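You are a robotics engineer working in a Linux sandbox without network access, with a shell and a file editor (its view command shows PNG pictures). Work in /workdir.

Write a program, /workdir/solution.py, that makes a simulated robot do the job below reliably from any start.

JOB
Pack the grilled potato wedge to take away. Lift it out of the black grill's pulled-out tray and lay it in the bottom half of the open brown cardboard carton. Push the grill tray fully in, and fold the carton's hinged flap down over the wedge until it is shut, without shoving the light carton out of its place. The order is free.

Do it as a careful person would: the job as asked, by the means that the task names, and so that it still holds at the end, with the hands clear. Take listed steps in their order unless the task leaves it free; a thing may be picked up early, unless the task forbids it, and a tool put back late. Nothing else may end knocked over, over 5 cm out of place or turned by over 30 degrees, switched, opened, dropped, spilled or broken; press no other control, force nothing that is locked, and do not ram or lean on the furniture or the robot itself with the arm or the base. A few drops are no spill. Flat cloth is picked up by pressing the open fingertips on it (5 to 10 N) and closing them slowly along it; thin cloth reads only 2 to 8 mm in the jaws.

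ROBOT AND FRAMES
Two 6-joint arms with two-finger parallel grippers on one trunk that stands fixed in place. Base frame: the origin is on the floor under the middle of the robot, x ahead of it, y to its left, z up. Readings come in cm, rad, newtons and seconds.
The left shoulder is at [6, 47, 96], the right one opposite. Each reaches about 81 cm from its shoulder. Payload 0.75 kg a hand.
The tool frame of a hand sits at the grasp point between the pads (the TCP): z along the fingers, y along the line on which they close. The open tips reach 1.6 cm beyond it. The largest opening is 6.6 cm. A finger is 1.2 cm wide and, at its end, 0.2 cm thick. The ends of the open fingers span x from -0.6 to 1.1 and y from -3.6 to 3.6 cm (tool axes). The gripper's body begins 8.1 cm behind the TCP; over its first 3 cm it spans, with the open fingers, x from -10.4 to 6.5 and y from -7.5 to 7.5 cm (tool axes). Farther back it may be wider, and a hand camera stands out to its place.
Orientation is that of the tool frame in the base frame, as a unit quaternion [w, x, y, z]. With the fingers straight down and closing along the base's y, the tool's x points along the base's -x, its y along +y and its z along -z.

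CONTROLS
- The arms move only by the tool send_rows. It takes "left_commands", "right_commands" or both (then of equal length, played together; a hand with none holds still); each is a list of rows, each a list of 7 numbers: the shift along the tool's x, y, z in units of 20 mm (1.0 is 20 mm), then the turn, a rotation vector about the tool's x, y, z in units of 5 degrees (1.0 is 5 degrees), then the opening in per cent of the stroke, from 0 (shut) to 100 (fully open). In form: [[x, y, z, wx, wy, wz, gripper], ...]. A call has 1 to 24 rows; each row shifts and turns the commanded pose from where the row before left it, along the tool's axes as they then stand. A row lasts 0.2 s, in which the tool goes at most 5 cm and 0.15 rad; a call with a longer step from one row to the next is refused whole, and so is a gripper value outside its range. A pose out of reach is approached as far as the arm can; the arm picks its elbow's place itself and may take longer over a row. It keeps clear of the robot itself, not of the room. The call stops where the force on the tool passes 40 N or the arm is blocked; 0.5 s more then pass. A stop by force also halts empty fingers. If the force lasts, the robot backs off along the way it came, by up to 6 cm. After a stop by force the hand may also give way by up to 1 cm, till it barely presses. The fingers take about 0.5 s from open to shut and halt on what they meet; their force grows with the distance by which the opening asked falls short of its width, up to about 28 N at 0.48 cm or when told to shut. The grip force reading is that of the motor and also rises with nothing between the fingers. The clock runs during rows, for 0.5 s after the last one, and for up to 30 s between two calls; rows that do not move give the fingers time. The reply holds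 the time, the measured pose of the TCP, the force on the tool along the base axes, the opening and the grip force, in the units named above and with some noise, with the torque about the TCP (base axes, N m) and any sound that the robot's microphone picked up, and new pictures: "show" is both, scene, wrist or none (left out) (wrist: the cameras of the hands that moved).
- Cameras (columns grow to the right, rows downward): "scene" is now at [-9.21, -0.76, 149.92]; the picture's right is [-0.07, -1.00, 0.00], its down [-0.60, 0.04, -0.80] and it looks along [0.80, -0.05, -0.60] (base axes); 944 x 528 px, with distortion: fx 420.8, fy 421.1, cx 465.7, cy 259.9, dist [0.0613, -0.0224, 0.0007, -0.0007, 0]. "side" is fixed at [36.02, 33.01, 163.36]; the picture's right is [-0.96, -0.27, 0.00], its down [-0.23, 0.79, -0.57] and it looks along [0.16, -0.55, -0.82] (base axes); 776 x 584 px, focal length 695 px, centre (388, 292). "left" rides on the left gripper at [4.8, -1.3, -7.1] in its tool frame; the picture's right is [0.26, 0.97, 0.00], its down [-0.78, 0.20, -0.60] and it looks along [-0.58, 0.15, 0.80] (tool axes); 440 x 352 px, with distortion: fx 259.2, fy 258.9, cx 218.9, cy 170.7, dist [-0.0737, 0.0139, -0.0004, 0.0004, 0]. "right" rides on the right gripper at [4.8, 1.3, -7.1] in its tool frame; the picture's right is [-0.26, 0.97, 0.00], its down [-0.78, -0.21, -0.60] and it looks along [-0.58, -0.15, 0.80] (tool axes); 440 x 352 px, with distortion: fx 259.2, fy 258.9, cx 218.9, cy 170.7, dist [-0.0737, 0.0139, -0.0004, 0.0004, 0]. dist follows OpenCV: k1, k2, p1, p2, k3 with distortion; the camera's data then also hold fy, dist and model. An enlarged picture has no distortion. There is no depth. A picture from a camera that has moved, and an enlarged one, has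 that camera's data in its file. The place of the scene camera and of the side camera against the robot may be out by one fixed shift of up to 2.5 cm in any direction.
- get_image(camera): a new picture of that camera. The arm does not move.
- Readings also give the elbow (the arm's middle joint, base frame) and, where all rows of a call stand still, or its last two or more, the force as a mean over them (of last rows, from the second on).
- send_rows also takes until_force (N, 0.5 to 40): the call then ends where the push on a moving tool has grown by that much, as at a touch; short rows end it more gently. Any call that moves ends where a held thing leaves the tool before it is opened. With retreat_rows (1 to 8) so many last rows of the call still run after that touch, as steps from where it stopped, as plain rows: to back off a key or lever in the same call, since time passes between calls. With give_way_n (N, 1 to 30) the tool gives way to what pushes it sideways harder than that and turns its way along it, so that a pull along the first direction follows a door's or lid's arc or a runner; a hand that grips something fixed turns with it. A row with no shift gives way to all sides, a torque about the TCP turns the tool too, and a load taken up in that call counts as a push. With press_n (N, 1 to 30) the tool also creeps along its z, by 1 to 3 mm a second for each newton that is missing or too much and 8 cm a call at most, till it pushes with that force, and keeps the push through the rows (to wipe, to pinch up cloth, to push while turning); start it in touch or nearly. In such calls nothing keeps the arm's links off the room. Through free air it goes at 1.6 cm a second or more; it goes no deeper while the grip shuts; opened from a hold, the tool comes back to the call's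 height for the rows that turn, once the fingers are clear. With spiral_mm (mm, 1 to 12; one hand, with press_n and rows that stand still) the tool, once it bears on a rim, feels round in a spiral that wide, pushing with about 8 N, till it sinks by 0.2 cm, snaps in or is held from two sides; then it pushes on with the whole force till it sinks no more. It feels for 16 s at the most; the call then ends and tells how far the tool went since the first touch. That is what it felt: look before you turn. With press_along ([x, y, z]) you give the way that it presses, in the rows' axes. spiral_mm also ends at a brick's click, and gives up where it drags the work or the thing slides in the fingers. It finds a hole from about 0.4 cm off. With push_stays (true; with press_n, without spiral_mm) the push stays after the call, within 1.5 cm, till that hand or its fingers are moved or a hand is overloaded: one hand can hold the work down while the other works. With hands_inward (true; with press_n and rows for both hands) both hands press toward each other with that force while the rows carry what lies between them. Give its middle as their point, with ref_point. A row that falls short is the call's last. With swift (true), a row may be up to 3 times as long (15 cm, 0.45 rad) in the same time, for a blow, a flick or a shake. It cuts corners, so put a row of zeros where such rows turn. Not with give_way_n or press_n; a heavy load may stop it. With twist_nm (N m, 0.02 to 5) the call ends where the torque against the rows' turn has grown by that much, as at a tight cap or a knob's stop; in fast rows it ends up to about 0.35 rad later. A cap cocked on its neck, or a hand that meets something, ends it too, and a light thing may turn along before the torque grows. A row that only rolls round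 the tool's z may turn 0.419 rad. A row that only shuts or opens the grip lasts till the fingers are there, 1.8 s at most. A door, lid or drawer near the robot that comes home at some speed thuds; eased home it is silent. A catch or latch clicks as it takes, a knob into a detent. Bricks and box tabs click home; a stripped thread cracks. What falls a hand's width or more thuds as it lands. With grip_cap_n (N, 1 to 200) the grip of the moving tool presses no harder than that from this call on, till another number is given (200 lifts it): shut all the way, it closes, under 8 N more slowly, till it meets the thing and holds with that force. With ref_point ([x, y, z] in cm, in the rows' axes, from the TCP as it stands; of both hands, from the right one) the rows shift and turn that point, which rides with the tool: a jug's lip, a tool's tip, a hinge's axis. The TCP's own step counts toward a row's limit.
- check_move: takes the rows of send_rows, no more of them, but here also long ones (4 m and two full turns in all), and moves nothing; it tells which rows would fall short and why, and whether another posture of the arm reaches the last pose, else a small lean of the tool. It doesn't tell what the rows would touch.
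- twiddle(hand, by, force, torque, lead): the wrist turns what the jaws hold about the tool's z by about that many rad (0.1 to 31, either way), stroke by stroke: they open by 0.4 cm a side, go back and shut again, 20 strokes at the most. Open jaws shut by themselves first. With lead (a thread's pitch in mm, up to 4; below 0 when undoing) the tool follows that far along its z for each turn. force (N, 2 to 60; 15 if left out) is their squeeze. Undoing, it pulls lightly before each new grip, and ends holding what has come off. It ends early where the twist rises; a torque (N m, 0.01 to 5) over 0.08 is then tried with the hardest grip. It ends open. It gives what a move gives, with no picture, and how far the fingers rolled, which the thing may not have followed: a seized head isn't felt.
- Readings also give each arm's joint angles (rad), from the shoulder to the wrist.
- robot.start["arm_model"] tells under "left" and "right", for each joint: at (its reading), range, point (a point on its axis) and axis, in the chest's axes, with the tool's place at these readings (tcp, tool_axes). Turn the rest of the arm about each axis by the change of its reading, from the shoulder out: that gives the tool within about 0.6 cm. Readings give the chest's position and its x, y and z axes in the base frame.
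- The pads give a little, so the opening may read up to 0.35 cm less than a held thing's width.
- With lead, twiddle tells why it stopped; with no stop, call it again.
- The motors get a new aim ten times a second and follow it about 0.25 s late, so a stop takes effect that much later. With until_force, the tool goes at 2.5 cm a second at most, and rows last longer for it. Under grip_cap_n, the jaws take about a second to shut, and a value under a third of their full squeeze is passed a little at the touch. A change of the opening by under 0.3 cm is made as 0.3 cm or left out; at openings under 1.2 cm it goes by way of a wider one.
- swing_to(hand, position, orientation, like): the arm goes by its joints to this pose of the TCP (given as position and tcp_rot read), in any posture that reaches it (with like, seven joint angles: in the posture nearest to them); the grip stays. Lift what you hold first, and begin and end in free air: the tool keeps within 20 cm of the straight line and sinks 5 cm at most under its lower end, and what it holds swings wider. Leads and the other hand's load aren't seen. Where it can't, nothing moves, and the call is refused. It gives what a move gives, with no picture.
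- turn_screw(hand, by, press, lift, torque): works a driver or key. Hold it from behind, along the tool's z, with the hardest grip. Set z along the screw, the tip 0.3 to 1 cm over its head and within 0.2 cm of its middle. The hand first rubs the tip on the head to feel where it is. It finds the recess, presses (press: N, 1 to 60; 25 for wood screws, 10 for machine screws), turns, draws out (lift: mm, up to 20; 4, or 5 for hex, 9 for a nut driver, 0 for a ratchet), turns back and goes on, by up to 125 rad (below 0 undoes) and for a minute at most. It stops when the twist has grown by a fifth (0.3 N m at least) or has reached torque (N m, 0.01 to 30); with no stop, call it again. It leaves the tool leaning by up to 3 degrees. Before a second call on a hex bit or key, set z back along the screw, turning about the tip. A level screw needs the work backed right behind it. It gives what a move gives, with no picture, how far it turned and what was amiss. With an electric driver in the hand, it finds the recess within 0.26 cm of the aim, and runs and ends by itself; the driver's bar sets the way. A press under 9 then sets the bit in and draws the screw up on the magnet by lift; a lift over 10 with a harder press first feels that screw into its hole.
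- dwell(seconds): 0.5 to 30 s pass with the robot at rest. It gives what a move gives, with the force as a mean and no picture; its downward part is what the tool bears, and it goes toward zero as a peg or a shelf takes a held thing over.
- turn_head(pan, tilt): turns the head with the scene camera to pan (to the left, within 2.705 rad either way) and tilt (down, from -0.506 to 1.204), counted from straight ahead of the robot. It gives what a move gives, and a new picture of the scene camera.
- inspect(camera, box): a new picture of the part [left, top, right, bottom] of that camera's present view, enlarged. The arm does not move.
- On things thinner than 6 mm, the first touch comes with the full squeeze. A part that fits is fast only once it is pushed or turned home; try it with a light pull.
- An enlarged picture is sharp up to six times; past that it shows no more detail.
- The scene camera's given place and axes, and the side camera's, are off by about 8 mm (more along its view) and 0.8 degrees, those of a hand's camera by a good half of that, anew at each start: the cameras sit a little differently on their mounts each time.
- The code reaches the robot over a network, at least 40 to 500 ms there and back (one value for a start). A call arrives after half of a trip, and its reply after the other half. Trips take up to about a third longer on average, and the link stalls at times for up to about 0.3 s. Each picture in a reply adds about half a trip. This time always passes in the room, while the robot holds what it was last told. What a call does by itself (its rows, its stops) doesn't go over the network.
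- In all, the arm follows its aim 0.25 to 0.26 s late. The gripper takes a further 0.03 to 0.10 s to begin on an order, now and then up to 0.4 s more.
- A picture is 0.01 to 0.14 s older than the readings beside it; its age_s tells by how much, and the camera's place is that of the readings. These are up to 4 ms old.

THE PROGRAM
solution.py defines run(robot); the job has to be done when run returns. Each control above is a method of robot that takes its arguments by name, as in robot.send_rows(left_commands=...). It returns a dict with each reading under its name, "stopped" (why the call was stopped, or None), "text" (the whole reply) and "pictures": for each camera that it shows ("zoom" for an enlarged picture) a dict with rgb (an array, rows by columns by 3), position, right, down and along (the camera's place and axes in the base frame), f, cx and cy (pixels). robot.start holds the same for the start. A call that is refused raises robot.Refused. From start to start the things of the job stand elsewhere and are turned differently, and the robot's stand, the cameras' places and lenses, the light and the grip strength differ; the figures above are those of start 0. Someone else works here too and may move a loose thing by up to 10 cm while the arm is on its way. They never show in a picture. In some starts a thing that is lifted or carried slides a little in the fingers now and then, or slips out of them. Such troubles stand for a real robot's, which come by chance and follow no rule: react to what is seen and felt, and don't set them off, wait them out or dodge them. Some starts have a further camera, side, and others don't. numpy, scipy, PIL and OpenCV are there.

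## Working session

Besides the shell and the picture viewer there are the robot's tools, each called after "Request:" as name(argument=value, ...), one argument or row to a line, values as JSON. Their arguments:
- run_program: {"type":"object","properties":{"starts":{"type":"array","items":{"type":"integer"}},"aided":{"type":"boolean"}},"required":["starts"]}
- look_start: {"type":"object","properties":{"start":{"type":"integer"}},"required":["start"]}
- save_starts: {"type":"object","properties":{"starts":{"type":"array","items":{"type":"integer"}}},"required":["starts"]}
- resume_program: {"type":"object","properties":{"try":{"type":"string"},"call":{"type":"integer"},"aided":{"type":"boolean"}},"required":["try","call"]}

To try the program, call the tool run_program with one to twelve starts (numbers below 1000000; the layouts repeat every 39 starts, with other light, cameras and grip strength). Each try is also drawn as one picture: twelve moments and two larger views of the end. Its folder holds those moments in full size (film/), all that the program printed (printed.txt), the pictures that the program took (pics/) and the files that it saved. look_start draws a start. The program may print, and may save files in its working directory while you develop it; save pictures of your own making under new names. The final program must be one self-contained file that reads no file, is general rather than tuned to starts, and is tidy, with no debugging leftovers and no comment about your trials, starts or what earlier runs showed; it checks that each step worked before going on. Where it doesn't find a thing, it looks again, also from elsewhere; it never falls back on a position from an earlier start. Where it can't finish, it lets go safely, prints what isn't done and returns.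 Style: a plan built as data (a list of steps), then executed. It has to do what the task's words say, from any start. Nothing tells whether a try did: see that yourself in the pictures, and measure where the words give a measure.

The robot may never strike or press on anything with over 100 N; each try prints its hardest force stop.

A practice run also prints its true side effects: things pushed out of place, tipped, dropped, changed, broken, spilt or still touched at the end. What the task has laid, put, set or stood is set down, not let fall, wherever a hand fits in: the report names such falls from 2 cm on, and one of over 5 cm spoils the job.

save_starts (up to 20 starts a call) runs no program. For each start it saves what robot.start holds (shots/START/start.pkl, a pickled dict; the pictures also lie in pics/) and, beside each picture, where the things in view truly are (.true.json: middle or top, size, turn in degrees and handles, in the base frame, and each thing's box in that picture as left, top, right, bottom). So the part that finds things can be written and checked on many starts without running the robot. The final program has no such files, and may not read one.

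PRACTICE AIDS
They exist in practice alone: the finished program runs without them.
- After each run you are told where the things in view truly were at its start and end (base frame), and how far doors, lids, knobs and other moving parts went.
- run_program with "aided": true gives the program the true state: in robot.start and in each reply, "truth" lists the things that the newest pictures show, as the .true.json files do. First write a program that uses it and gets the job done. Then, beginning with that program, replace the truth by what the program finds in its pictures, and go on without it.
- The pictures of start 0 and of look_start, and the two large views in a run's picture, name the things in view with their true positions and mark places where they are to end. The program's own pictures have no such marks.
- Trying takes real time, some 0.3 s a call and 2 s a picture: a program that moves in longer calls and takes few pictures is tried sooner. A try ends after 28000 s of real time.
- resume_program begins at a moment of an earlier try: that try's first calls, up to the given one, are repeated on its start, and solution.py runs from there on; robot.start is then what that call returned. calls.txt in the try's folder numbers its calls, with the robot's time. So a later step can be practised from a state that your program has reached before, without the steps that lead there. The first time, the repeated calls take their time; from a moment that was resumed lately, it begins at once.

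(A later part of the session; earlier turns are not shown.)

```bash
cd /workdir; cat src/a_base.py src/b_vision.py
```

```text
"""Pack a potato wedge: lay it in the carton, push the grill tray in, fold the flap shut.

Lengths are in cm and angles in rad. The world is the base frame as the scene camera sees it; each
arm learns how its own readings differ from that. A hand pose is six numbers: the place of the TCP,
the yaw of the tool's -x, and the lean of the fingers (a horizontal vector as long as the angle).
"""
import itertools
from dataclasses import dataclass, replace
from typing import Callable

import cv2
import numpy as np
from scipy.interpolate import BSpline
from scipy.ndimage import map_coordinates
from scipy.optimize import least_squares
from scipy.spatial.transform import Rotation

X, Y, Z = np.eye(3)
FINGERS_DOWN = np.diag([-1.0, 1.0, -1.0])


class Setback(Exception):
    """A step did not go as planned; the message says what was seen or felt."""


# ---------------------------------------------------------------------------------------- geometry

def turn(vector):
    """Rotation matrices from rotation vectors."""
    vector = np.asarray(vector, float)
    return Rotation.from_rotvec(vector.reshape(-1, 3)).as_matrix().reshape(vector.shape + (3,))


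def about(axis, angle):
    return turn(np.asarray(angle, float)[..., None] * axis)


def wrap(angle):
    return (angle + np.pi) % (2 * np.pi) - np.pi


def heading(yaw):
    return np.stack([np.cos(yaw), np.sin(yaw), np.zeros_like(yaw)], -1)


def bearing(vector):
    return np.arctan2(vector[..., 1], vector[..., 0])


def length(vector):
    return np.linalg.norm(vector, axis=-1)


def choices(*options):
    """Every combination of the options, as one array for each of them."""
    return np.array(list(itertools.product(*options)), float).T


def frames(poses):
    """The tool's axes, as columns, for hand poses."""
    lean = np.stack([poses[..., 5], -poses[..., 4], np.zeros_like(poses[..., 4])], -1)
    return turn(lean) @ about(Z, poses[..., 3]) @ FINGERS_DOWN


def pose_of(place, frame):
    fingers = frame[:, 2]
    across = max(length(fingers[:2]), 1e-9)
    lean = fingers[:2] / across * np.arctan2(across, -fingers[2])
    upright = turn([lean[1], -lean[0], 0]).T @ frame
    return np.r_[place, bearing(-upright[:, 0]), lean]


def poses_at(place, yaw, pitch, roll, point):
    """Poses that put a point of the tool at a place; pitch leans along the yaw, roll across it."""
    lean = pitch[:, None] * heading(yaw) + roll[:, None] * heading(yaw + np.pi / 2)
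    poses = np.c_[np.broadcast_to(place, lean.shape), yaw, lean[:, :2]]
    poses[:, :3] -= (frames(poses) @ point[..., None])[..., 0]
    return poses


def shifted(poses, by):
    by = np.asarray(by, float)
    return poses + np.concatenate([by, np.zeros_like(by)], -1)


def between(start, end, step, swing=0.1):
    """Poses from just after start up to end, at most step and swing apart."""
    gap = end - start
    count = int(max(length(gap[:3]) / step, length(gap[3:]) / swing)) + 1
    return start + np.arange(1, count + 1)[:, None] / count * gap


@dataclass(frozen=True)
class Box:
    """Something to keep the hand away from. The fingers may touch it where their radius is under touch."""
    centre: np.ndarray
    axes: np.ndarray
    half: np.ndarray
    margin: float
    touch: float = 0.0

    @classmethod
    def spanning(cls, origin, axes, low, high, margin, touch=0.0):
        low, high = np.array(low, float), np.array(high, float)
        return cls(origin + axes @ (low + high) / 2, axes, np.abs(high - low) / 2, margin, touch)

    def distance(self, points):
        excess = np.abs((points - self.centre) @ self.axes) - self.half
        return length(np.maximum(excess, 0)) + np.minimum(excess.max(-1), 0)


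# -------------------------------------------------------------------------------------- the things

@dataclass(frozen=True)
class Carton:
    """A clamshell of two tapered halves. Yaw points from the hinge to the front wall."""
    base: np.ndarray
    yaw: float
    flap: float

    FLOOR, RIM, HEIGHT, CORNER = 5.5, 6.5, 3.6, 0.7
    HINGE, FLAP_MIDDLE, FLAP_TOP, FLAP_DEPTH = 6.62, 6.7, 5.65, 3.45
    TAB_HALF, TAB_START, TAB_END = 1.85, 12.9, 14.4
    THICKNESS = 0.25

    @property
    def axes(self):
        return about(Z, self.yaw)

    @property
    def hinge(self):
        return self.base + self.axes @ [-self.HINGE, 0, self.HEIGHT]

    @property
    def flap_axes(self):
        """Columns: away from the hinge, along the hinge, out of the flap's top."""
        return self.axes @ about(Y, -self.flap)

    @property
    def middle(self):
        return (self.base + self.hinge + self.flap_axes @ [self.FLAP_MIDDLE, 0, self.FLAP_DEPTH]) / 2

    @classmethod
    def rounded_square(cls, half, height):
        arc = heading(np.linspace(0, np.pi / 2, 4)) * cls.CORNER + [half - cls.CORNER, half - cls.CORNER, height]
        return np.concatenate([arc * [a, b, 1] for a in (1, -1) for b in (1, -1)])

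    def hulls(self):
        """Corner points of the bottom half, the flap and its tab."""
        bottom = np.r_[self.rounded_square(self.FLOOR, 0), self.rounded_square(self.RIM, self.HEIGHT)]
        flap = np.r_[self.rounded_square(self.RIM, 0), self.rounded_square(self.FLAP_TOP, self.FLAP_DEPTH)]
        tab = choices((self.TAB_START, self.TAB_END), (-self.TAB_HALF, self.TAB_HALF), (0.1, 0.25)).T
        hinge, flap_axes = self.hinge, self.flap_axes
        return [self.base + bottom @ self.axes.T,
                hinge + (flap + self.FLAP_MIDDLE * X) @ flap_axes.T,
                hinge + tab @ flap_axes.T]

    @classmethod
    def walls(cls, origin, axes, lower, upper, height, margin):
        slant = np.arctan2(upper - lower, height)
        half = np.array([0.1, max(lower, upper) - 0.3, np.hypot(upper - lower, height) / 2])
        sides = [axes @ about(Z, quarter * np.pi / 2) for quarter in range(4)]
        return [Box(origin + side @ [(lower + upper) / 2, 0, height / 2], side @ about(Y, slant), half, margin)
                for side in sides]

    def bottom_boxes(self, margin=1.8):
        return self.walls(self.base, self.axes, self.FLOOR, self.RIM, self.HEIGHT, margin)

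    def flap_boxes(self, margin=2.2):
        """The flap's top, its tab and its four walls."""
        axes, top = self.flap_axes, self.FLAP_TOP
        centre = self.hinge + axes[:, 0] * self.FLAP_MIDDLE
        return [Box.spanning(centre, axes, (-top, -top, self.FLAP_DEPTH - 0.2), (top, top, self.FLAP_DEPTH), margin),
                Box.spanning(self.hinge, axes, (self.TAB_START, -self.TAB_HALF, 0),
                             (self.TAB_END, self.TAB_HALF, 0.3), margin),
                *self.walls(centre, axes, self.RIM, top, self.FLAP_DEPTH, margin)]

    def boxes(self):
        return self.bottom_boxes() + self.flap_boxes()

    def gap(self, points):
        """How far points on the worktop lie from the carton's foot."""
        return length(np.maximum(np.abs((points - self.base) @ self.axes)[..., :2] - self.FLOOR, 0))

    def adjusted(self, change):
        return Carton(self.base + change[:3], self.yaw + change[3], self.flap + change[4])

    def differs(self, other):
        """How far, roughly, any part lies from the same part of the other."""
        return max(length(a - b).max() for a, b in zip(self.hulls(), other.hulls()))


@dataclass(frozen=True)
class Grill:
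    """Front is the foot of the middle of its front face, yaw points inward, out is the tray's travel."""
    front: np.ndarray
    yaw: float
    out: float = 0.0

    HALF_WIDTH, DEPTH, HEIGHT, SLOT, TRAVEL, TABLE_EDGE = 19.8, 24.7, 9.2, 6.2, 19.0, 20.0
    RUNNER = (0.1, 17.55, 5.0)
    TRAY_HALF, TRAY_FLOOR, TRAY_RIM, TRAY_WALL, TRAY_LIP = 18.0, 2.0, 3.4, 1.7, 2.8

    @property
    def axes(self):
        return about(Z, self.yaw)

    def local(self, point):
        return (point - self.front) @ self.axes

    def at(self, inward, left, up):
        return self.front + self.axes @ [inward, left, up]

    def box(self, low, high, margin, touch=0.0):
        return Box.spanning(self.front, self.axes, low, high, margin, touch)

    def body_boxes(self):
        """The housing round its slot, and the waffle iron and the round pail in a row with it."""
        wide, half = self.HALF_WIDTH, self.TRAY_HALF
        return [self.box((0, -wide, self.SLOT), (self.DEPTH, wide, self.HEIGHT), 1.8),
                self.box((0, half, 0), (self.DEPTH, wide, self.HEIGHT), 1.5),
                self.box((0, -half, 0), (self.DEPTH, -wide, self.HEIGHT), 1.5),
                self.box((1, wide, 0), (self.DEPTH, wide + 21, self.HEIGHT), 1.5),
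                *[Box(self.at(20.5, 50.4, 11), about(Z, sixth * np.pi / 3), np.array([9.3, 5.4, 11]), 2.0)
                  for sixth in range(3)]]

    def tray_boxes(self):
        half, wall, rim = self.TRAY_HALF, -self.out - self.TRAY_WALL, self.TRAY_RIM
        return [self.box((wall, -half, 0), (5, half, self.TRAY_FLOOR), 1.5, touch=1.0),
                self.box((wall, half - 0.4, 0), (0, half + 0.2, rim), 0.8),
                self.box((wall, 0.4 - half, 0), (0, -half - 0.2, rim), 0.8),
                self.box((-self.out - self.TRAY_LIP, -half, 0), (wall + 0.4, half, rim), 0.8)]

    def in_tray(self, point):
        inward, left, _ = self.local(point)
        return inward > -self.out - self.TRAY_WALL and abs(left) < self.TRAY_HALF


@dataclass(frozen=True)
class Wedge:
    """Foot is the point on its support under its middle; seen is how much of its length showed.

    Close tells that a look from just above it has already corrected a look from afar.
    """
    foot: np.ndarray
    yaw: float
    seen: float
    close: bool = False

    LENGTH, HALF_WIDTH, HALF_HEIGHT = 6.8, 0.85, 0.6

    def completed(self, grill):
        """The wedge with the part that the grill's housing hides, if it reaches under that."""
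        inward = heading(self.yaw) * np.sign(np.cos(self.yaw - grill.yaw))
        hidden = self.LENGTH - 0.3 - self.seen
        if hidden < 0 or grill.local(self.foot + inward * self.seen / 2)[0] < 0:
            return self
        return replace(self, foot=self.foot + inward * hidden / 2, seen=self.LENGTH)


# ------------------------------------------------------------------------------------------ vision

TAN, FAINT_TAN = 0.24, 0.19
HIGHLIGHT = 165


class Picture:
    """A picture without distortion or colour cast, with its camera.

    Tan tells how yellow a pixel is for its brightness, and allows for colours paling in highlights.
    """

    def __init__(self, data):
        rgb = data["rgb"]
        self.focal = data["f"]
        self.centre = np.array([data["cx"], data["cy"]]) - 0.5
        self.origin = np.array(data["position"], float)
        self.axes = np.array([data["right"], data["down"], data["along"]], float).T
        if data.get("dist") is not None:
            ideal = np.array([[self.focal, 0, self.centre[0]], [0, self.focal, self.centre[1]], [0, 0, 1]])
            lens = ideal.copy()
            lens[1, 1] = data["fy"]
            rgb = cv2.undistort(rgb, lens, np.array(data["dist"], float), None, ideal)
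        self.rgb = rgb
        samples = rgb[::3, ::3].reshape(-1, 3).astype(np.float32)
        samples = samples[(samples.max(1) < 245) & (samples.min(1) > 25)]
        cast = np.log(samples / samples[:, 1:2])
        grey = cast[np.abs(cast[:, 0] - cast[:, 2]) < 0.3]
        gain = np.exp(-np.median(grey, axis=0)) if len(grey) else np.ones(3, np.float32)
        image = cv2.GaussianBlur(rgb * gain, (0, 0), 0.7)
        self.light = image[..., :2].mean(2)
        self.yellow = self.light - image[..., 2]
        self.tan = self.yellow / (np.minimum(self.light, HIGHLIGHT) + 20)
        self.hidden = np.zeros(rgb.shape[:2], bool)

    def project(self, points):
        local = (points - self.origin) @ self.axes
        return self.centre + self.focal * local[..., :2] / np.maximum(local[..., 2:], 0.5)

    def cast(self, pixels, height):
        """Where the rays through these pixels meet a level plane."""
        flat = (np.asarray(pixels, float) - self.centre) / self.focal
        rays = np.concatenate([flat, np.ones_like(flat[..., :1])], -1) @ self.axes.T
        return self.origin + rays * (height - self.origin[2]) / np.minimum(rays[..., 2:], -1e-3)

    def scale(self, point):
        """Pixels to a cm at this point."""
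        return self.focal / ((point - self.origin) @ self.axes[:, 2])

    def cover(self, hulls):
        mask = np.zeros(self.hidden.shape, np.uint8)
        for hull in hulls:
            cv2.fillConvexPoly(mask, cv2.convexHull(self.project(hull).round().astype(np.int32)), 1)
        return mask > 0

    def hide(self, hulls):
        """Marks the grey pixels that parts of the robot may account for."""
        self.hidden |= self.cover(hulls) & grown(self.tan < 0.12, 3)


def grown(mask, by):
    return cv2.dilate(np.uint8(mask), np.ones((2 * int(by) + 1,) * 2, np.uint8)) > 0


def sample(image, pixels, outside=np.nan):
    return map_coordinates(image, [pixels[..., 1], pixels[..., 0]], order=1, cval=outside)


def climb(score, start, reaches, count):
    """Maximises a score of many candidates at once on ever finer grids round the best so far."""
    best = np.array(start, float)
    for stage, reach in enumerate(reaches):
        grid = best + choices(*[np.linspace(-r, r, count if r else 1) for r in reach]).T
        values = score(grid, stage)
        best = grid[values.argmax()]
    return best, values.max()


def finger_offset(picture, half_opening):
    """How far a hand camera sits from its stated place, from the outline of the open fingers.

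    The picture's camera is given in the tool frame. Returns the offset and a quality from 0 to 1.
    """
    outline = np.array([[-1.47, 0.38, -2.5], [-0.3, 0, 1.6], [0.9, 0, 1.6], [0.9, 0.2, 1.6], [1.56, 1.65, -1.5]])
    edges = [(side, (outline[[i, i + 1]] + half_opening * Y) * [1, side, 1], count)
             for side in (1, -1) for i, count in ((0, 20), (1, 8), (3, 16))]
    shade = np.log(picture.light + 15)
    blurred = [cv2.GaussianBlur(shade, (0, 0), blur) for blur in (3, 3, 1, 1)]

    def contrast(offsets, stage):
        steps = []
        for side, ends, count in edges:
            start, end = np.moveaxis(picture.project(ends - offsets[:, None]), 1, 0)
            pixels = start[:, None] + np.linspace(0.05, 0.95, count)[:, None] * (end - start)[:, None]
            outward = side * (end - start)[:, None, ::-1] * [1, -1] / length(end - start)[:, None, None]
            reach = outward * (3 if stage < 2 else 1.2)
            steps.append(sample(blurred[stage], pixels + reach) - sample(blurred[stage], pixels - reach))
        return np.tanh(np.nan_to_num(np.concatenate(steps, 1)) / 0.3).mean(1)

    return climb(contrast, np.zeros(3), [[reach] * 3 for reach in (1.5, 0.4, 0.2, 0.06)], 11)


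def silhouette(pixel_sets, spacing=4):
    """Points on the outer outline of overlapping convex shapes: two corners, a share and a normal each."""
    orders = [cv2.convexHull(np.float32(pixels), returnPoints=False)[:, 0] for pixels in pixel_sets]
    rings = [np.float32(pixels[order]) for pixels, order in zip(pixel_sets, orders)]
    found, first = [], 0
    for pixels, order, ring in zip(pixel_sets, orders, rings):
        for i, j in zip(order, np.roll(order, -1)):
            edge = pixels[j] - pixels[i]
            count = min(round(length(edge) / spacing), 150)
            normal = edge[::-1] * [1, -1] / max(length(edge), 1e-9)
            normal *= np.sign(normal @ (pixels[i] - pixels.mean(0)))
            for share in (np.arange(count) + 0.5) / max(count, 1):
                point = tuple(map(float, pixels[i] + share * edge))
                if all(cv2.pointPolygonTest(other, point, True) < -2 for other in rings if other is not ring):
                    found.append((first + i, first + j, share, *normal))
        first += len(pixels)
    found = np.array(found).reshape(-1, 5)
    return found[:, 0].astype(int), found[:, 1].astype(int), found[:, 2:3], found[:, 3:]


def tan_edges(picture, pixels, normals, reach):
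    """The edge of something tan that lies nearest along each normal, and a weight for it."""
    steps = np.arange(-reach - 3, reach + 3.01, 0.5)
    lines = pixels[:, None] + steps[:, None] * normals[:, None]
    tan, yellow, steps = sample(picture.tan, lines), sample(picture.yellow, lines), steps[6:-6]
    drop = np.nan_to_num(yellow[:, 4:-8] - yellow[:, 8:-4])
    inside, outside = np.nan_to_num(tan[:, :-12]), np.nan_to_num(tan[:, 12:], nan=9)
    visible = sample(np.float32(picture.hidden), lines[:, 6:-6], 1) < 0.5
    merit = drop * ((inside > TAN) & (outside < inside + 0.03) & visible)
    merit *= np.clip((inside - outside) / 0.12, 0.05, 1) * np.exp(-0.7 * (steps / reach) ** 2)
    rows, best = np.arange(len(pixels)), merit.argmax(1)
    near = np.clip(best[:, None] + np.arange(-3, 4), 0, len(steps) - 1)
    peak = np.maximum(drop[rows[:, None], near] - 0.5 * drop[rows, best][:, None], 0) + 1e-9
    shift = (peak * steps[near]).sum(1) / peak.sum(1)
    strength = merit[rows, best]
    return pixels + shift[:, None] * normals, np.clip(strength / 15, 0, 1) * (strength > 3)


@dataclass(frozen=True)
class CartonFit:
    """The carton as a picture shows it; twist is the error in the camera's turn."""
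    carton: Carton
    twist: np.ndarray
    matched: float
    overlap: float

    @property
    def good(self):
        return self.matched > 0.4 and self.overlap > 0.8

    @property
    def merit(self):
        return self.matched + 2 * self.overlap


def twisted_hulls(carton, twist, pivot):
    return [pivot + (hull - pivot) @ turn(twist) for hull in carton.hulls()]


def fit_carton(picture, prior, start, spread, pivot):
    """Aligns the carton's outline with the picture.

    Start and spread hold eight numbers: the change in place, yaw and flap, and the camera's twist.
    """
    def corners(change):
        return [picture.project(hull) for hull in twisted_hulls(prior.adjusted(change), change[5:], pivot)]

    change, spread = np.array(start, float), np.array(spread, float)
    weights = np.zeros(1)
    for reach in (18, 12, 7, 4, 2.5, 2):
        i, j, share, normals = silhouette(corners(change))
        if len(share) < 20:
            break

        def outline(change):
            pixels = np.concatenate(corners(change))
            return pixels[i] * (1 - share) + pixels[j] * share

        edges, weights = tan_edges(picture, outline(change), normals, reach)
        change = least_squares(
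            lambda change: np.r_[((outline(change) - edges) * normals).sum(1) * weights, 1.5 * change / spread],
            change, loss="soft_l1", f_scale=max(0.5, reach / 6), x_scale=spread, max_nfev=8).x
    carton = prior.adjusted(change)
    model = picture.cover(twisted_hulls(carton, change[5:], pivot))
    tan = picture.tan > np.where(model, FAINT_TAN, TAN)
    visible = grown(model, np.clip(1.5 * picture.scale(carton.base), 1, 60)) & ~picture.hidden
    overlap = (model & tan & visible).sum() / max(((model | tan) & visible).sum(), 1)
    return CartonFit(carton, change[5:], np.mean(weights > 0.3), overlap)


def slide_to_match(picture, hull_sets, shrink=4):
    """For each shape: how well it covers the tan pixels at its best place, and the shift to there."""
    evidence = np.float32(np.where(picture.tan > TAN, 1, np.where(picture.hidden, 0, -1)))
    evidence = cv2.resize(evidence, None, fx=1 / shrink, fy=1 / shrink, interpolation=cv2.INTER_AREA)
    border = max(evidence.shape) // 3
    evidence = np.pad(evidence, border, constant_values=-0.1)
    results = []
    for hulls in hull_sets:
        shape = cv2.resize(np.float32(picture.cover(hulls)), None, fx=1 / shrink, fy=1 / shrink,
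                           interpolation=cv2.INTER_AREA)
        _, merit, _, corner = cv2.minMaxLoc(cv2.matchTemplate(evidence, shape, cv2.TM_CCORR))
        results.append((merit, (np.array(corner) - border) * shrink))
    return results


def search_carton(picture, base, flaps, height_spread):
    """The best fit of a carton that is turned any way and stands near base."""
    guesses = [Carton(base, yaw, flap) for yaw in np.radians(np.arange(0, 360, 10)) for flap in flaps]
    matches = slide_to_match(picture, [guess.hulls() for guess in guesses])
    fits, tried = [], []
    for k in np.argsort([-merit for merit, _ in matches]):
        guess = guesses[k]
        if any(abs(wrap(guess.yaw - other.yaw)) < 0.3 and abs(guess.flap - other.flap) < 0.3 for other in tried):
            continue
        tried.append(guess)
        middle = guess.middle
        moved = picture.cast(picture.project(middle) + matches[k][1], middle[2]) - middle
        spread = [3, 3, height_spread, 0.3, 0.3, 1e-4, 1e-4, 1e-4]
        fits.append(fit_carton(picture, replace(guess, base=base + moved), np.zeros(8), spread, picture.origin))
        if len(fits) == 4:
            break
    return max(fits, key=lambda fit: fit.merit)


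def sight_carton(picture, carton, tcp, place_spread):
    """Fits a known carton in a hand's picture, to learn the error in the hand's place and turn."""
    spins = [picture.axes[:, 2] * angle for angle in np.linspace(-0.2, 0.2, 7)]
    matches = slide_to_match(picture, [twisted_hulls(carton, spin, tcp) for spin in spins], shrink=2)
    fits = []
    for k in np.argsort([-merit for merit, _ in matches])[:2]:
        shift = matches[k][1] / picture.scale(carton.middle)
        start = np.r_[picture.axes[:, :2] @ shift, 0, 0, spins[k]]
        fits.append(fit_carton(picture, carton, start, [place_spread] * 3 + [1e-4, 1e-4] + [0.08] * 3, tcp))
    return max(fits, key=lambda fit: fit.merit)


def patches(mask):
    """The connected patches of a mask, the largest first."""
    count, labels, stats, _ = cv2.connectedComponentsWithStats(np.uint8(mask))
    order = 1 + np.argsort(-stats[1:count, cv2.CC_STAT_AREA])
    return [labels == k for k in order[:12] if stats[k, cv2.CC_STAT_AREA] >= 15]


def pixels_of(patch):
    return np.argwhere(patch)[:, ::-1]


def grill_probes(reach):
    """Points on the grill in pairs, the first of which looks lighter, with a weight for each pair."""
    wide, deep, top = Grill.HALF_WIDTH, Grill.DEPTH, Grill.HEIGHT
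    pairs = []
    for left in np.linspace(-0.9, 0.9, 14) * wide:
        pairs.append(([deep + reach, left, top], [deep - reach, left, top], 0.5))
        pairs += [([0.1, left, top], [0.1 + side * 2 * reach, left, top], 0.7) for side in (1, -1)]
    for inward in np.linspace(0.05, 0.95, 10) * deep:
        pairs.append(([inward, -wide - reach, top], [inward, -wide + reach, top], 1))
    for side, shift, beside in itertools.product((1, -1), (-0.7, 0.7), (Z * (0.8 + reach), Y * (0.6 + reach))):
        runner = np.array(Grill.RUNNER) * [1, side, 1] + shift * Y
        pairs.append((runner, runner + beside * [1, np.sign(shift), 1], 2))
    lighter, darker, weights = (np.array(column, float) for column in zip(*pairs))
    return lighter, darker, weights / weights.sum()


def locate_grill(picture, table, near=None):
    """The grill as a dark slab with two light runner ends, and a quality from 0 to 1."""
    shade = np.log(picture.light + 10)

    def placed(points, options):
        feet = np.c_[options[:, :2], np.full(len(options), table)]
        return picture.project(feet[:, None] + points @ about(Z, -options[:, 2]))

    if near is None:
        options = choices(np.arange(30, 80, 1.5), np.arange(-60, 60, 1.5), np.arange(-0.45, 0.46, 0.075)).T
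        lighter, darker, _ = grill_probes(1.5)
        edge = (lighter[:, 0] > Grill.DEPTH) | (lighter[:, 1] < -Grill.HALF_WIDTH)
        slab = choices(np.linspace(2, Grill.DEPTH - 2, 4), np.linspace(-17, 17, 6), [Grill.HEIGHT]).T
        soft = cv2.GaussianBlur(shade, (0, 0), 2)
        merit = np.concatenate([
            np.minimum(sample(soft, placed(lighter[edge], part), 0) - sample(soft, placed(darker[edge], part), 9),
                       0.7).mean(1) - 3 * sample(soft, placed(slab, part), 9).std(1)
            for part in np.array_split(options, 16)])
        start = options[merit.argmax()]
    else:
        start = np.r_[near.front[:2], near.yaw]
    scale = picture.scale(np.r_[start[:2], table])
    stages = [(grill_probes(reach), cv2.GaussianBlur(shade, (0, 0), reach * scale / 2)) for reach in (1, 0.5, 0.3)]

    def contrast(options, stage):
        (lighter, darker, weights), image = stages[stage]
        step = sample(image, placed(lighter, options)) - sample(image, placed(darker, options))
        return np.tanh(np.nan_to_num(step) / 0.3) @ weights

    (x, y, yaw), quality = climb(contrast, start, [(3, 3, 0.12), (0.9, 0.9, 0.035), (0.4, 0.4, 0.015)], 11)
    return Grill(np.array([x, y, table]), yaw), quality


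def tray_travel(picture, grill):
    """How far the tray is out, from the glints on its front rim, and how clearly they stand out."""
    travels = np.arange(-2.5, 21, 0.1)
    travel, left = choices(travels, np.linspace(-15, 15, 61))
    points = grill.front + np.c_[-travel - Grill.TRAY_LIP, left, 0 * left + Grill.TRAY_RIM] @ grill.axes.T
    pixels = picture.project(points)
    strip = sample(np.log(picture.light + 10), pixels).reshape(len(travels), -1)
    clear = sample(np.float32(picture.hidden | (picture.tan > TAN)), pixels, 1).reshape(strip.shape) < 0.5
    ripple = np.nan_to_num(np.abs(strip[2:] - strip[:-2])) * clear[1:-1]
    profile = np.convolve(ripple.sum(1) / np.maximum(clear[1:-1].sum(1), 20), np.hanning(31) / 15, "same")
    return travels[1 + profile.argmax()], profile.max()


def measure_wedge(picture, patch, support):
    """The wedge that this patch shows if it lies on this support, else None.

    What lies off the axis of the patch's thick part is a reflection in the tray's wall.
    """
    weights = cv2.distanceTransform(np.uint8(patch), cv2.DIST_L2, 5)[patch].astype(float) ** 4
    points = picture.cast(pixels_of(patch), support + Wedge.HALF_HEIGHT)[:, :2]
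    _, directions = np.linalg.eigh(np.cov(points.T, aweights=weights))
    near = np.abs((points - np.average(points, 0, weights)) @ directions[:, 0]) < 1.4
    if near.mean() < 0.65:
        return None
    points = points[near]
    _, directions = np.linalg.eigh(np.cov(points.T))
    low, high = np.percentile(points @ directions, [0.5, 99.5], axis=0)
    width, span = high - low
    if not (3 < span < 8.6 and width > 0.9 and span > 1.4 * width):
        return None
    middle = directions @ [points.mean(0) @ directions[:, 0], (low[1] + high[1]) / 2]
    yaw = bearing(directions[:, 1])
    along, across = ((points - middle) @ about(Z, yaw)[:2, :2]).T
    return Wedge(np.r_[middle, support], wrap(yaw + np.pi * (np.polyfit(along, across, 2)[0] > 0)), span)


def blueness(picture, blur, mix):
    """A measure of hue that is lower for the wedge than for card; mix allows for the hue of shadows."""
    blurred = cv2.GaussianBlur(np.float32(picture.rgb), (0, 0), blur)
    red, green, blue = np.moveaxis(np.log(blurred + 4), -1, 0)
    return blue - green - mix * (green - red)


def wedge_coloured(picture, carton, grill):
    """The tan pixels apart from the carton and, outside the tray, from its reflection in the worktop."""
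    outline, hue = picture.cover(carton.hulls()), blueness(picture, 1.5, 0.9)
    card = hue[outline & (picture.tan > TAN)]
    mirrored = hue > (np.median(card) - 0.02 if len(card) > 500 else np.inf)
    tray = choices((-grill.out - Grill.TRAY_LIP, 0), (-Grill.TRAY_HALF, Grill.TRAY_HALF), (0, Grill.TRAY_RIM)).T
    mirrored &= ~picture.cover([grill.front + tray @ grill.axes.T])
    return (picture.tan > 0.21) & ~mirrored & ~grown(outline, np.clip(0.6 * picture.scale(carton.middle), 1, 20))


def loose_wedges(picture, carton, grill):
    """What may be the wedge, in the tray or on the worktop; the likeliest first."""
    table, floor, found = grill.front[2], grill.front[2] + Grill.TRAY_FLOOR, []
    for patch in patches(wedge_coloured(picture, carton, grill)):
        yellow, around = np.median(picture.yellow[patch]), picture.yellow[grown(patch, 5) & ~grown(patch, 2)]
        if not 0.25 < np.median(picture.tan[patch]) < 0.45 or np.mean(around > 0.55 * yellow) > 0.35:
            continue
        in_tray = grill.in_tray(picture.cast(pixels_of(patch).mean(0), floor + Wedge.HALF_HEIGHT))
        wedge = measure_wedge(picture, patch, floor if in_tray else table)
        if wedge and (in_tray or yellow > 26) and grill.local(wedge.foot)[0] < (4.5 if in_tray else 3):
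            found.append((yellow * (1.5 if in_tray else 1), wedge))
    return [wedge for _, wedge in sorted(found, key=lambda entry: -entry[0])]


def floor_mark(picture, carton):
    """How clearly something of the wedge's shape is less blue than the carton's floor on both its sides.

    A shadow shifts the hue as well, and so vanishes for one of the mixes.
    """
    x, y, yaw = choices(*[np.arange(-4.5, 4.6, 0.3)] * 2, np.arange(16) * np.pi / 16)
    spines = np.c_[x, y, 0 * x + Wedge.HALF_HEIGHT][:, None] + np.linspace(-2, 2, 5)[:, None] * heading(yaw)[:, None]
    inside = np.abs(spines[..., :2]).max((1, 2)) < Carton.FLOOR - 0.5
    flanks = np.multiply.outer([-1.7, 0, 1.7], heading(yaw[inside] + np.pi / 2)[:, None])
    pixels = picture.project(carton.base + (spines[inside] + flanks) @ carton.axes.T)
    blur = 0.2 * picture.scale(carton.base)
    tints = np.array([sample(blueness(picture, blur, mix), pixels) for mix in (0.5, 0.9, 1.3)])
    contrast = np.nan_to_num(tints[:, ::2] - tints[:, 1:2]).min((0, 1))
    return np.sort(contrast, 1)[:, 1].max()
```

```bash
cd /workdir; cat dev/mont.py; python3 dev/mont.py /tmp/m36.png 3 600 runs/061_start36/pics/{000_scene,009_zoom,018_right,022_right,027_right,033_right}.png
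```

```text
import sys
from PIL import Image, ImageDraw
def mont(files,out,cols,w,labels=None):
    ims=[Image.open(f).convert('RGB') if isinstance(f,str) else f for f in files]
    h=int(w*ims[0].height/ims[0].width)
    rows=(len(ims)+cols-1)//cols
    M=Image.new('RGB',(cols*w,rows*h))
    for i,im in enumerate(ims):
        im=im.resize((w,h),Image.LANCZOS)
        ImageDraw.Draw(im).text((3,3),labels[i] if labels else str(files[i])[-40:],fill=(255,255,0))
        M.paste(im,((i%cols)*w,(i//cols)*h))
    M.save(out)
if __name__=='__main__':
    mont(sys.argv[4:],sys.argv[1],int(sys.argv[2]),int(sys.argv[3]))
```

View /tmp/m36.png

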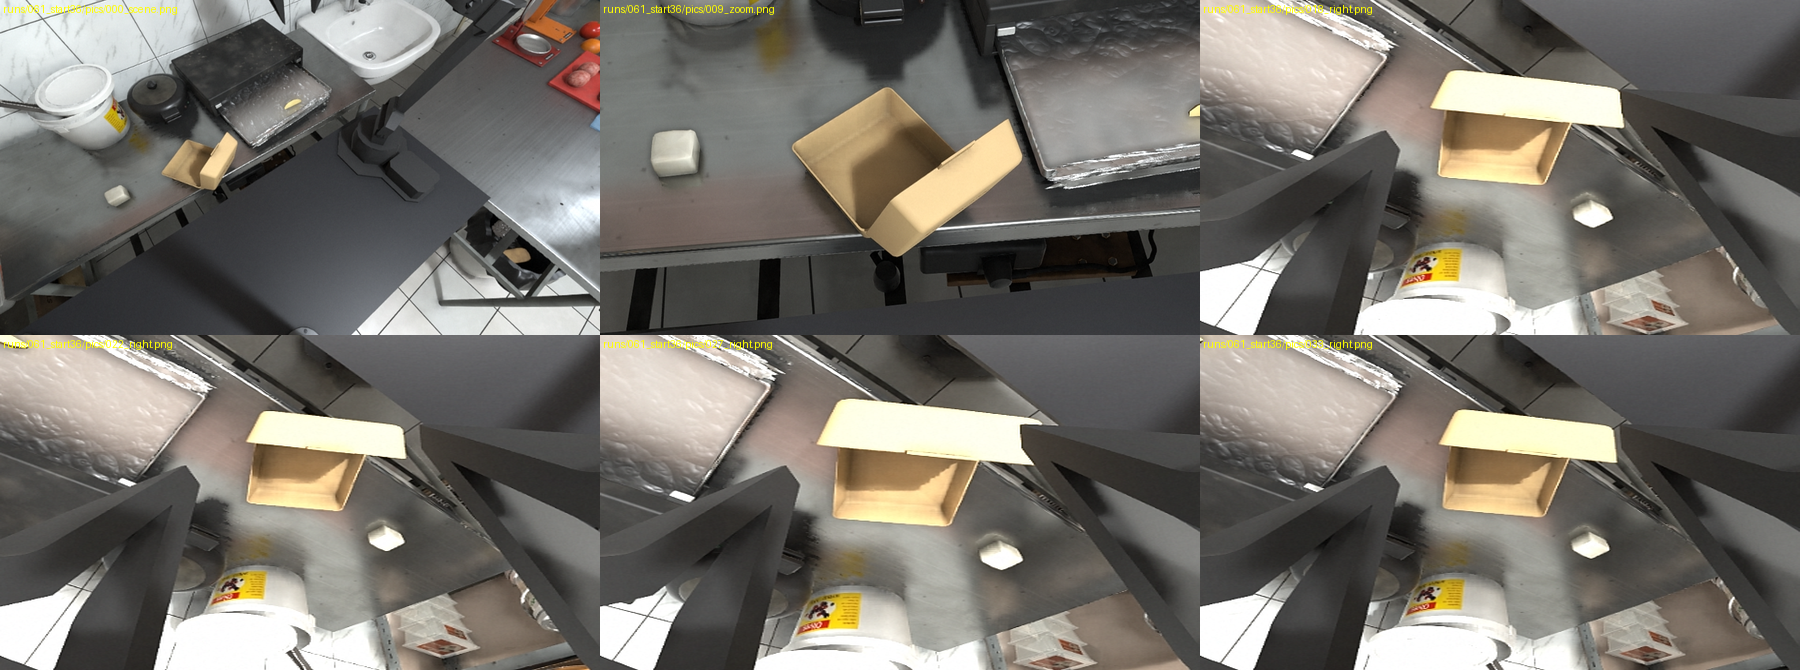

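```bash
cd /workdir; cat src/c_arm.py; ls dev; cat runs/061_start36/pics/018_right.json
```

```text
# ---------------------------------------------------------------------------------------- the arms

UPPER_ARM, FOREARM, HAND = 30.59, 30.0, 19.97
SHOULDER = np.array([6.0, 47.0, 0.0])
STROKE, PINCH_OPENING, RELEASE_OPENING = 6.6, 2.7, 3.2
GRIP_FORCE, SHUT_FORCE, FIRM_PUSH = 6.0, 10.0, 31.0
TIP = np.array([0.3, 0.0, 1.6])
EASY_REACH, FULL_REACH = 56.5, 59.3

# Spheres that fill a finger (x, y beyond the pad, z, radius) and the rest of the hand.
FINGER = np.array([[0.0, 0.15, 1.3, 0.3], [0.6, 0.15, 1.3, 0.3], [-0.2, 0.45, 0.4, 0.5], [0.7, 0.45, 0.4, 0.5],
                   [-0.4, 0.7, -0.6, 0.7], [0.8, 0.7, -0.6, 0.7], [-0.6, 0.95, -1.8, 0.95], [0.9, 0.95, -1.8, 0.95],
                   [-1.0, 1.2, -3.2, 1.2], [1.1, 1.2, -3.2, 1.2], [-1.5, 1.4, -4.7, 1.5], [1.5, 1.4, -4.7, 1.5],
                   [0.0, 1.2, -6.4, 1.9]])
BODY = np.array([[x, y, -8.5, 1.8] for x in (-1.3, 1.3) for y in (-6.1, -3.1, 0, 3.1, 6.1)]
                + [[3.2, 0, -10, 2], [-5.5, 0, -11.2, 2.4], [-9.2, -0.8, -11.2, 2.9], [-9.2, 0.8, -11.2, 2.9],
                   [-1.4, 0, -11.8, 3], [0, 0, -14.5, 3.2], [0, 0, -17.3, 3.4], [0, 0, -20, 3.9]])
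HAND_CAMERA = np.array([5.1, -1.3, -8.2, 1.7])


def joint_angles(wrist, frame):
    """Waist, shoulder, elbow, forearm roll, wrist pitch and wrist spin; wrist counts from the shoulder."""
    span = np.clip(length(wrist), 5, UPPER_ARM + FOREARM - 0.01)
    waist = bearing(wrist)
    shoulder = (np.arccos(wrist[..., 2] / length(wrist))
                - np.arccos((UPPER_ARM ** 2 + span ** 2 - FOREARM ** 2) / (2 * UPPER_ARM * span)))
    elbow = np.arccos((span ** 2 - UPPER_ARM ** 2 - FOREARM ** 2) / (2 * UPPER_ARM * FOREARM))
    hand = about(Y, -shoulder - elbow) @ about(Z, -waist) @ frame
    return np.stack([waist, shoulder, elbow, np.arctan2(hand[..., 1, 2], hand[..., 0, 2]),
                     np.arccos(np.clip(hand[..., 2, 2], -1, 1)), np.arctan2(hand[..., 2, 1], -hand[..., 2, 0])], -1)


def linkage(angles):
    """Elbow, wrist and TCP, counted from the shoulder, and the tool's axes."""
    upper = about(Z, angles[..., 0]) @ about(Y, angles[..., 1])
    fore = upper @ about(Y, angles[..., 2])
    frame = fore @ about(Z, angles[..., 3]) @ about(Y, angles[..., 4]) @ about(Z, angles[..., 5])
    elbow = UPPER_ARM * upper[..., 2]
    wrist = elbow + FOREARM * fore[..., 2]
    return elbow, wrist, wrist + HAND * frame[..., 2], frame


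def friction_lead(angles, way):
    """How far each joint's aim must run ahead, given the way that it last moved."""
    lead = way * np.array([0.003, 0.007, 0.009, 0.003, 0.004, 0.003])
    if way[1] < 0:
        lead[1] = -0.0008 * max(length(linkage(angles)[1][:2]) - 11, 5)
    return lead


class Arm:
    """One arm, moved in world poses.

    It learns the shift from its readings to the world (offset), the errors in its joints' zeros (bias)
    and how far its camera sits from the stated place (mount).
    """

    def __init__(self, robot, side):
        self.robot, self.side = robot, side
        self.sign = 1 if side == "left" else -1
        self.anchor = np.array(robot.start["chest position"], float) + SHOULDER * [1, self.sign, 1]
        self.offset, self.bias, self.mount = np.zeros(3), np.zeros(6), np.zeros(3)
        self.aligned = False
        self.note(robot.start)
        self.opening, self.grip_cap = STROKE, 200
        self.reset_aim()

    def note(self, reply):
        w, x, y, z = reply[f"{self.side}_tcp_rot"]
        self.read_place = np.array(reply[f"{self.side}_position"], float)
        self.read_frame = Rotation.from_quat([x, y, z, w]).as_matrix()
        self.read_angles = joint_angles(self.read_place - HAND * self.read_frame[:, 2] - self.anchor, self.read_frame)
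        self.width, self.force = reply[f"{self.side}_width"], length(reply[f"{self.side}_ft_force"])

    def reset_aim(self):
        self.aim = (self.read_place, self.read_frame)
        self.goal, self.way, self.trim = self.read_angles, np.zeros(6), np.zeros(6)

    @property
    def shoulder(self):
        return self.anchor + self.offset

    @property
    def place(self):
        return self.shoulder + linkage(self.read_angles + self.bias)[2]

    @property
    def frame(self):
        return linkage(self.read_angles + self.bias)[3]

    @property
    def tip(self):
        return self.place + self.frame @ TIP

    @property
    def pose(self):
        return self.unwound(pose_of(self.place, self.frame))

    @property
    def rest_pose(self):
        return np.r_[self.shoulder + [29, 2 * self.sign - 5, 20], 0, 0.9, 0]

    @property
    def parked(self):
        return length(self.place - self.rest_pose[:3]) < 3

    @property
    def holding(self):
        return self.grip_cap == GRIP_FORCE and 0.5 < self.width < 2.8

    def calibrate(self, place, frame):
        """Explains where the hand was seen to be, with errors that are small at the fingertips in usual postures."""
        usual = joint_angles(choices(np.linspace(27, 54, 4), [0], [9]).T, FINGERS_DOWN)

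        def misfit(errors):
            bias, offset = errors[:6], errors[6:]
            _, _, reach, axes = linkage(self.read_angles + bias)
            return np.r_[(self.anchor + offset + reach - place) / 0.25,
                         Rotation.from_matrix(axes @ frame.T).as_rotvec() / 0.008,
                         (linkage(usual + bias)[2] - linkage(usual)[2]).ravel() / 1.4, bias / 0.045, offset / 1.7]

        self.bias, self.offset = np.split(least_squares(misfit, np.zeros(9)).x, [6])
        self.aligned = True

    def wrists(self, poses):
        return poses[..., :3] - HAND * frames(poses)[..., 2] - self.shoulder

    def angles(self, poses):
        """The joint angles for the poses, as the motors will read them."""
        return joint_angles(self.wrists(poses), frames(poses)) - self.bias

    def unwound(self, poses):
        """The same poses, with the yaw that the wrist reaches without passing its end stop."""
        poses, angles = np.array(poses, float), self.angles(poses)
        centre = angles[..., 0] - wrap(angles[..., 5])
        poses[..., 3] = centre + wrap(poses[..., 3] - centre)
        return poses

    def drawn_in(self, poses, limit=EASY_REACH + 1):
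        """The poses, moved level toward the shoulder where the wrist would lie beyond the limit."""
        wrist = self.wrists(poses)
        out = length(wrist[..., :2])
        excess = np.maximum(out - np.sqrt(np.maximum(limit ** 2 - wrist[..., 2] ** 2, 1)), 0)
        return shifted(poses, -excess[..., None] * heading(bearing(wrist)))

    def strain(self, poses):
        """A cost for postures near the arm's limits; infinite beyond them."""
        _, _, elbow, roll, pitch, spin = np.moveaxis(np.abs(self.angles(poses)), -1, 0)
        span = (UPPER_ARM + FOREARM) * np.cos(elbow / 2)
        nearness = np.stack([(span - EASY_REACH) / (FULL_REACH - EASY_REACH), (20 - span) / 6, (roll - 1.3) / 0.9,
                             (pitch - 1.95) / 0.18, (0.5 - pitch) / 0.3, (spin - 2.6) / 0.3], -1)
        return np.where(nearness.max(-1) > 1, np.inf, 2 * (np.maximum(nearness, 0) ** 2).sum(-1))

    def spheres(self, poses, opening):
        """Centres and radii of the spheres that fill the fingers, the hand and the forearm at each pose."""
        fingers = np.r_[FINGER + [0, opening / 2, 0, 0], (FINGER + [0, opening / 2, 0, 0]) * [1, -1, 1, 1]]
        hand = np.r_[fingers, BODY, [HAND_CAMERA * [1, self.sign, 1, 1]]]
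        centres = poses[:, None, :3] + hand[:, :3] @ np.swapaxes(frames(poses), 1, 2)
        elbow, wrist, _, _ = linkage(self.angles(poses) + self.bias)
        forearm = self.shoulder + wrist[:, None] + np.linspace(0.13, 0.65, 5)[:, None] * (elbow - wrist)[:, None]
        return np.concatenate([centres, forearm], 1), np.r_[hand[:, 3], [3.6] * 5]

    def crowding(self, poses, opening, boxes, load=(), wider=1.0):
        """For each pose: 0 where every box has its margin, 1 where something touches, more where it cuts in."""
        centres, radii = self.spheres(poses, opening)
        bulk = np.where(np.arange(len(radii)) < 2 * len(FINGER), radii, np.inf)
        if len(load):
            carried = poses[:, None, :3] + load @ np.swapaxes(frames(poses), 1, 2)
            centres = np.concatenate([centres, carried], 1)
            radii, bulk = (np.r_[values, [Wedge.HALF_HEIGHT] * len(load)] for values in (radii, bulk))
        worst = np.zeros(len(poses))
        for box in boxes:
            gaps = (box.distance(centres) - radii)[:, bulk > box.touch]
            worst = np.maximum(worst, 1 - gaps.min(1) / (box.margin * wider))
        return worst

    def shadows(self, margin):
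        """Convex shapes round the whole arm as it stands, for telling what it hides in a picture."""
        centres, radii = self.spheres(self.pose[None], self.width)
        elbow, wrist, _, _ = linkage(self.read_angles + self.bias)
        ball = choices(*[(-1, 0, 1)] * 3).T
        ball = ball[length(ball) > 0]
        ball /= length(ball)[:, None]
        links = [self.shoulder + np.r_[a + ball * (4.5 + margin), b + ball * (4.5 + margin)]
                 for a, b in ((0 * elbow, elbow), (elbow, wrist))]
        return [centre + ball * (radius + margin) for centre, radius in zip(centres[0], radii)] + links

    def send(self, rows, show="none"):
        reply = self.robot.send_rows(**{f"{self.side}_commands": rows}, show=show, grip_cap_n=self.grip_cap)
        self.note(reply)
        if reply["stopped"] or "out of reach" in reply["text"]:
            self.reset_aim()
            raise Setback(f"the {self.side} arm was stopped: {reply['stopped'] or 'out of reach'}")
        return reply

    def rest(self, count, show="none"):
        return self.send([[0.0] * 6 + [100 * self.opening / STROKE]] * count, show)

    def rows_to(self, angles):
        """The rows that take the aim to these joint angles, allowing for friction."""
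        moving = np.abs(angles - self.goal) > 3e-4
        self.way = np.where(moving, np.sign(angles - self.goal), self.way)
        self.goal = angles
        _, _, place, frame = linkage(angles + friction_lead(angles, self.way) + self.trim)
        return self.rows_for(place + self.anchor, frame)

    def rows_for(self, place, frame):
        shift, swing = place - self.aim[0], Rotation.from_matrix(self.aim[1].T @ frame).as_rotvec()
        count = int(max(length(shift) / 4.5, length(swing) / 0.14)) + 1
        rows = [[*((self.aim[1] @ turn(swing * k / count)).T @ shift / count / 2),
                 *(np.degrees(swing) / count / 5), 100 * self.opening / STROKE] for k in range(count)]
        self.aim = (place, frame)
        return np.array(rows).tolist()

    def relax(self):
        """Takes the aim back to where the hand is, so that it touches without pressing."""
        rows = self.rows_for(self.read_place, self.read_frame)
        self.reset_aim()
        self.send(rows)

    def follow(self, poses, learn=True):
        """Moves through the poses, a row each. In free air, what is left over trims later aims."""
        if np.isinf(self.strain(poses[-1:])).any() and length(self.wrists(poses[-1])) > FULL_REACH + 0.8:
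            raise Setback(f"a pose lies beyond the {self.side} arm's reach")
        self.goal = self.read_angles if learn else self.goal
        rows = [row for angles in self.angles(poses) for row in self.rows_to(angles)]
        for first in range(0, len(rows), 24):
            self.send(rows[first:first + 24])
        if learn:
            self.trim = np.clip(self.trim + 0.7 * wrap(self.goal - self.read_angles), -0.03, 0.03)

    def glide(self, pose, step=1.0, stride=2.5):
        """A straight, careful move in short calls that ends close to the pose."""
        for stop in between(self.pose, self.unwound(pose), stride, 0.3):
            self.follow(between(self.pose, stop, step))
        self.settle(pose)

    def settle(self, pose, within=0.25):
        for _ in range(3):
            if length(self.place - pose[:3]) > within:
                self.follow(pose[None])

    def feel(self, pose, direction, free, limit, halts=1, lag=0.12, step=0.2):
        """Creeps on from a pose until something halts the hand; returns how far it got, or None.

        The hand has to stand still for so many steps and trail its aim by the lag, or by more within the free distance.
        One step will do against a firm push.
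        """
        start, reached, stood = (self.place - pose[:3]) @ direction, 0.0, 0
        for ahead in np.arange(1, round(limit / step) + 3) * step:
            self.follow(shifted(pose, direction * (start + ahead))[None], learn=False)
            before, reached = reached, (self.place - pose[:3]) @ direction - start
            stood = stood + 1 if reached - before < 0.4 * step else 0
            trails = ahead - reached > (lag if start + reached > free else 0.8)
            if (stood >= halts and trails) or (stood and self.force > FIRM_PUSH):
                self.relax()
                return start + reached
        return None

    def grip(self, opening, cap=200):
        self.opening, self.grip_cap = opening, cap
        self.rest(6 if cap == GRIP_FORCE else 2)

    def view(self):
        """A picture of the hand's camera, which is given in the tool frame."""
        picture = Picture(self.rest(1, show="wrist")["pictures"][self.side])
        picture.origin = (picture.origin - self.read_place) @ self.read_frame + self.mount
        picture.axes = self.read_frame.T @ picture.axes
        return picture

    def look(self):
        """A picture of the hand's camera, which is placed in the world."""
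        picture = self.view()
        picture.origin = self.place + self.frame @ picture.origin
        picture.axes = self.frame @ picture.axes
        picture.hide(self.shadows(0.4)[:2 * len(FINGER)])
        return picture

    def travel(self, pose, boxes, top):
        """Goes up, across and down to a pose, no higher than it takes to keep clear."""
        start, end = self.pose, self.unwound(pose)
        limit = max(EASY_REACH + 1, length(self.wrists(np.array([start, end]))).max())
        routes = []
        for height in np.r_[np.arange(min(start[2], end[2]), top, 1.5), top]:
            corners = [start] + [shifted(p, Z * max(height - p[2], 0)) for p in (start, end)] + [end]
            legs = [self.drawn_in(between(a, b, 2.0), limit) for a, b in zip(corners, corners[1:])
                    if length(a - b) > 0.01]
            path = np.concatenate(legs or [end[None]])
            crowd = self.crowding(path, max(self.opening, self.width), boxes, wider=1.7)
            awkward = np.isinf(self.strain(path)).sum()
            cost = 20 * crowd.max() ** 2 + (crowd ** 2).sum() + 0.1 * height + 0.5 * awkward
            routes.append((cost, len(routes), legs))
        for leg in min(routes)[2]:
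            for part in np.array_split(leg, len(leg) // 12 + 1):
                self.follow(part)
        self.settle(end)
__pycache__
after.py
build.py
cfg.json
cfg7.json
ed.py
final_v30.py
final_v31.py
final_v33.py
final_v36.py
final_v37.py
fit0.py
hand_err.pkl
kin.py
lib0.py
loss.py
loss2.py
m1.png
m2.png
m3.png
m4.png
mont.py
picof.py
prog.py
prog_old.py
prog_prev.py
r7.py
spy.py
summ.py
t_carry.py
t_cem.py
t_deep.py
t_f0.py
t_f1.py
t_f2.py
t_feat.py
t_finger.py
t_floor.py
t_fold.py
t_green.py
t_grill0.py
t_hand.py
t_joint.py
t_joint2.py
t_junk.py
t_lag.py
t_near.py
t_plan.py
t_push.py
t_refl.py
t_search.py
t_shape.py
t_sight.py
t_slide.py
t_sweep.py
t_tan.py
t_tint.py
t_vis.py
util.py
w.py
world.py
x1.py
x2.py
x3.py
x4.py
x5.py
x6.py
x7.py
x8.py
{"position": [18.61, -15.03, 116.16], "right": [-0.7323, 0.681, -0.0002], "down": [0.5498, 0.5913, 0.5899], "along": [0.4019, 0.432, -0.8074], "f": 259.2, "cx": 218.9, "cy": 170.7, "fy": 258.9, "dist": [-0.0737, 0.0139, -0.0004, 0.0004, 0], "model": "radial", "age_s": 0.028}
```

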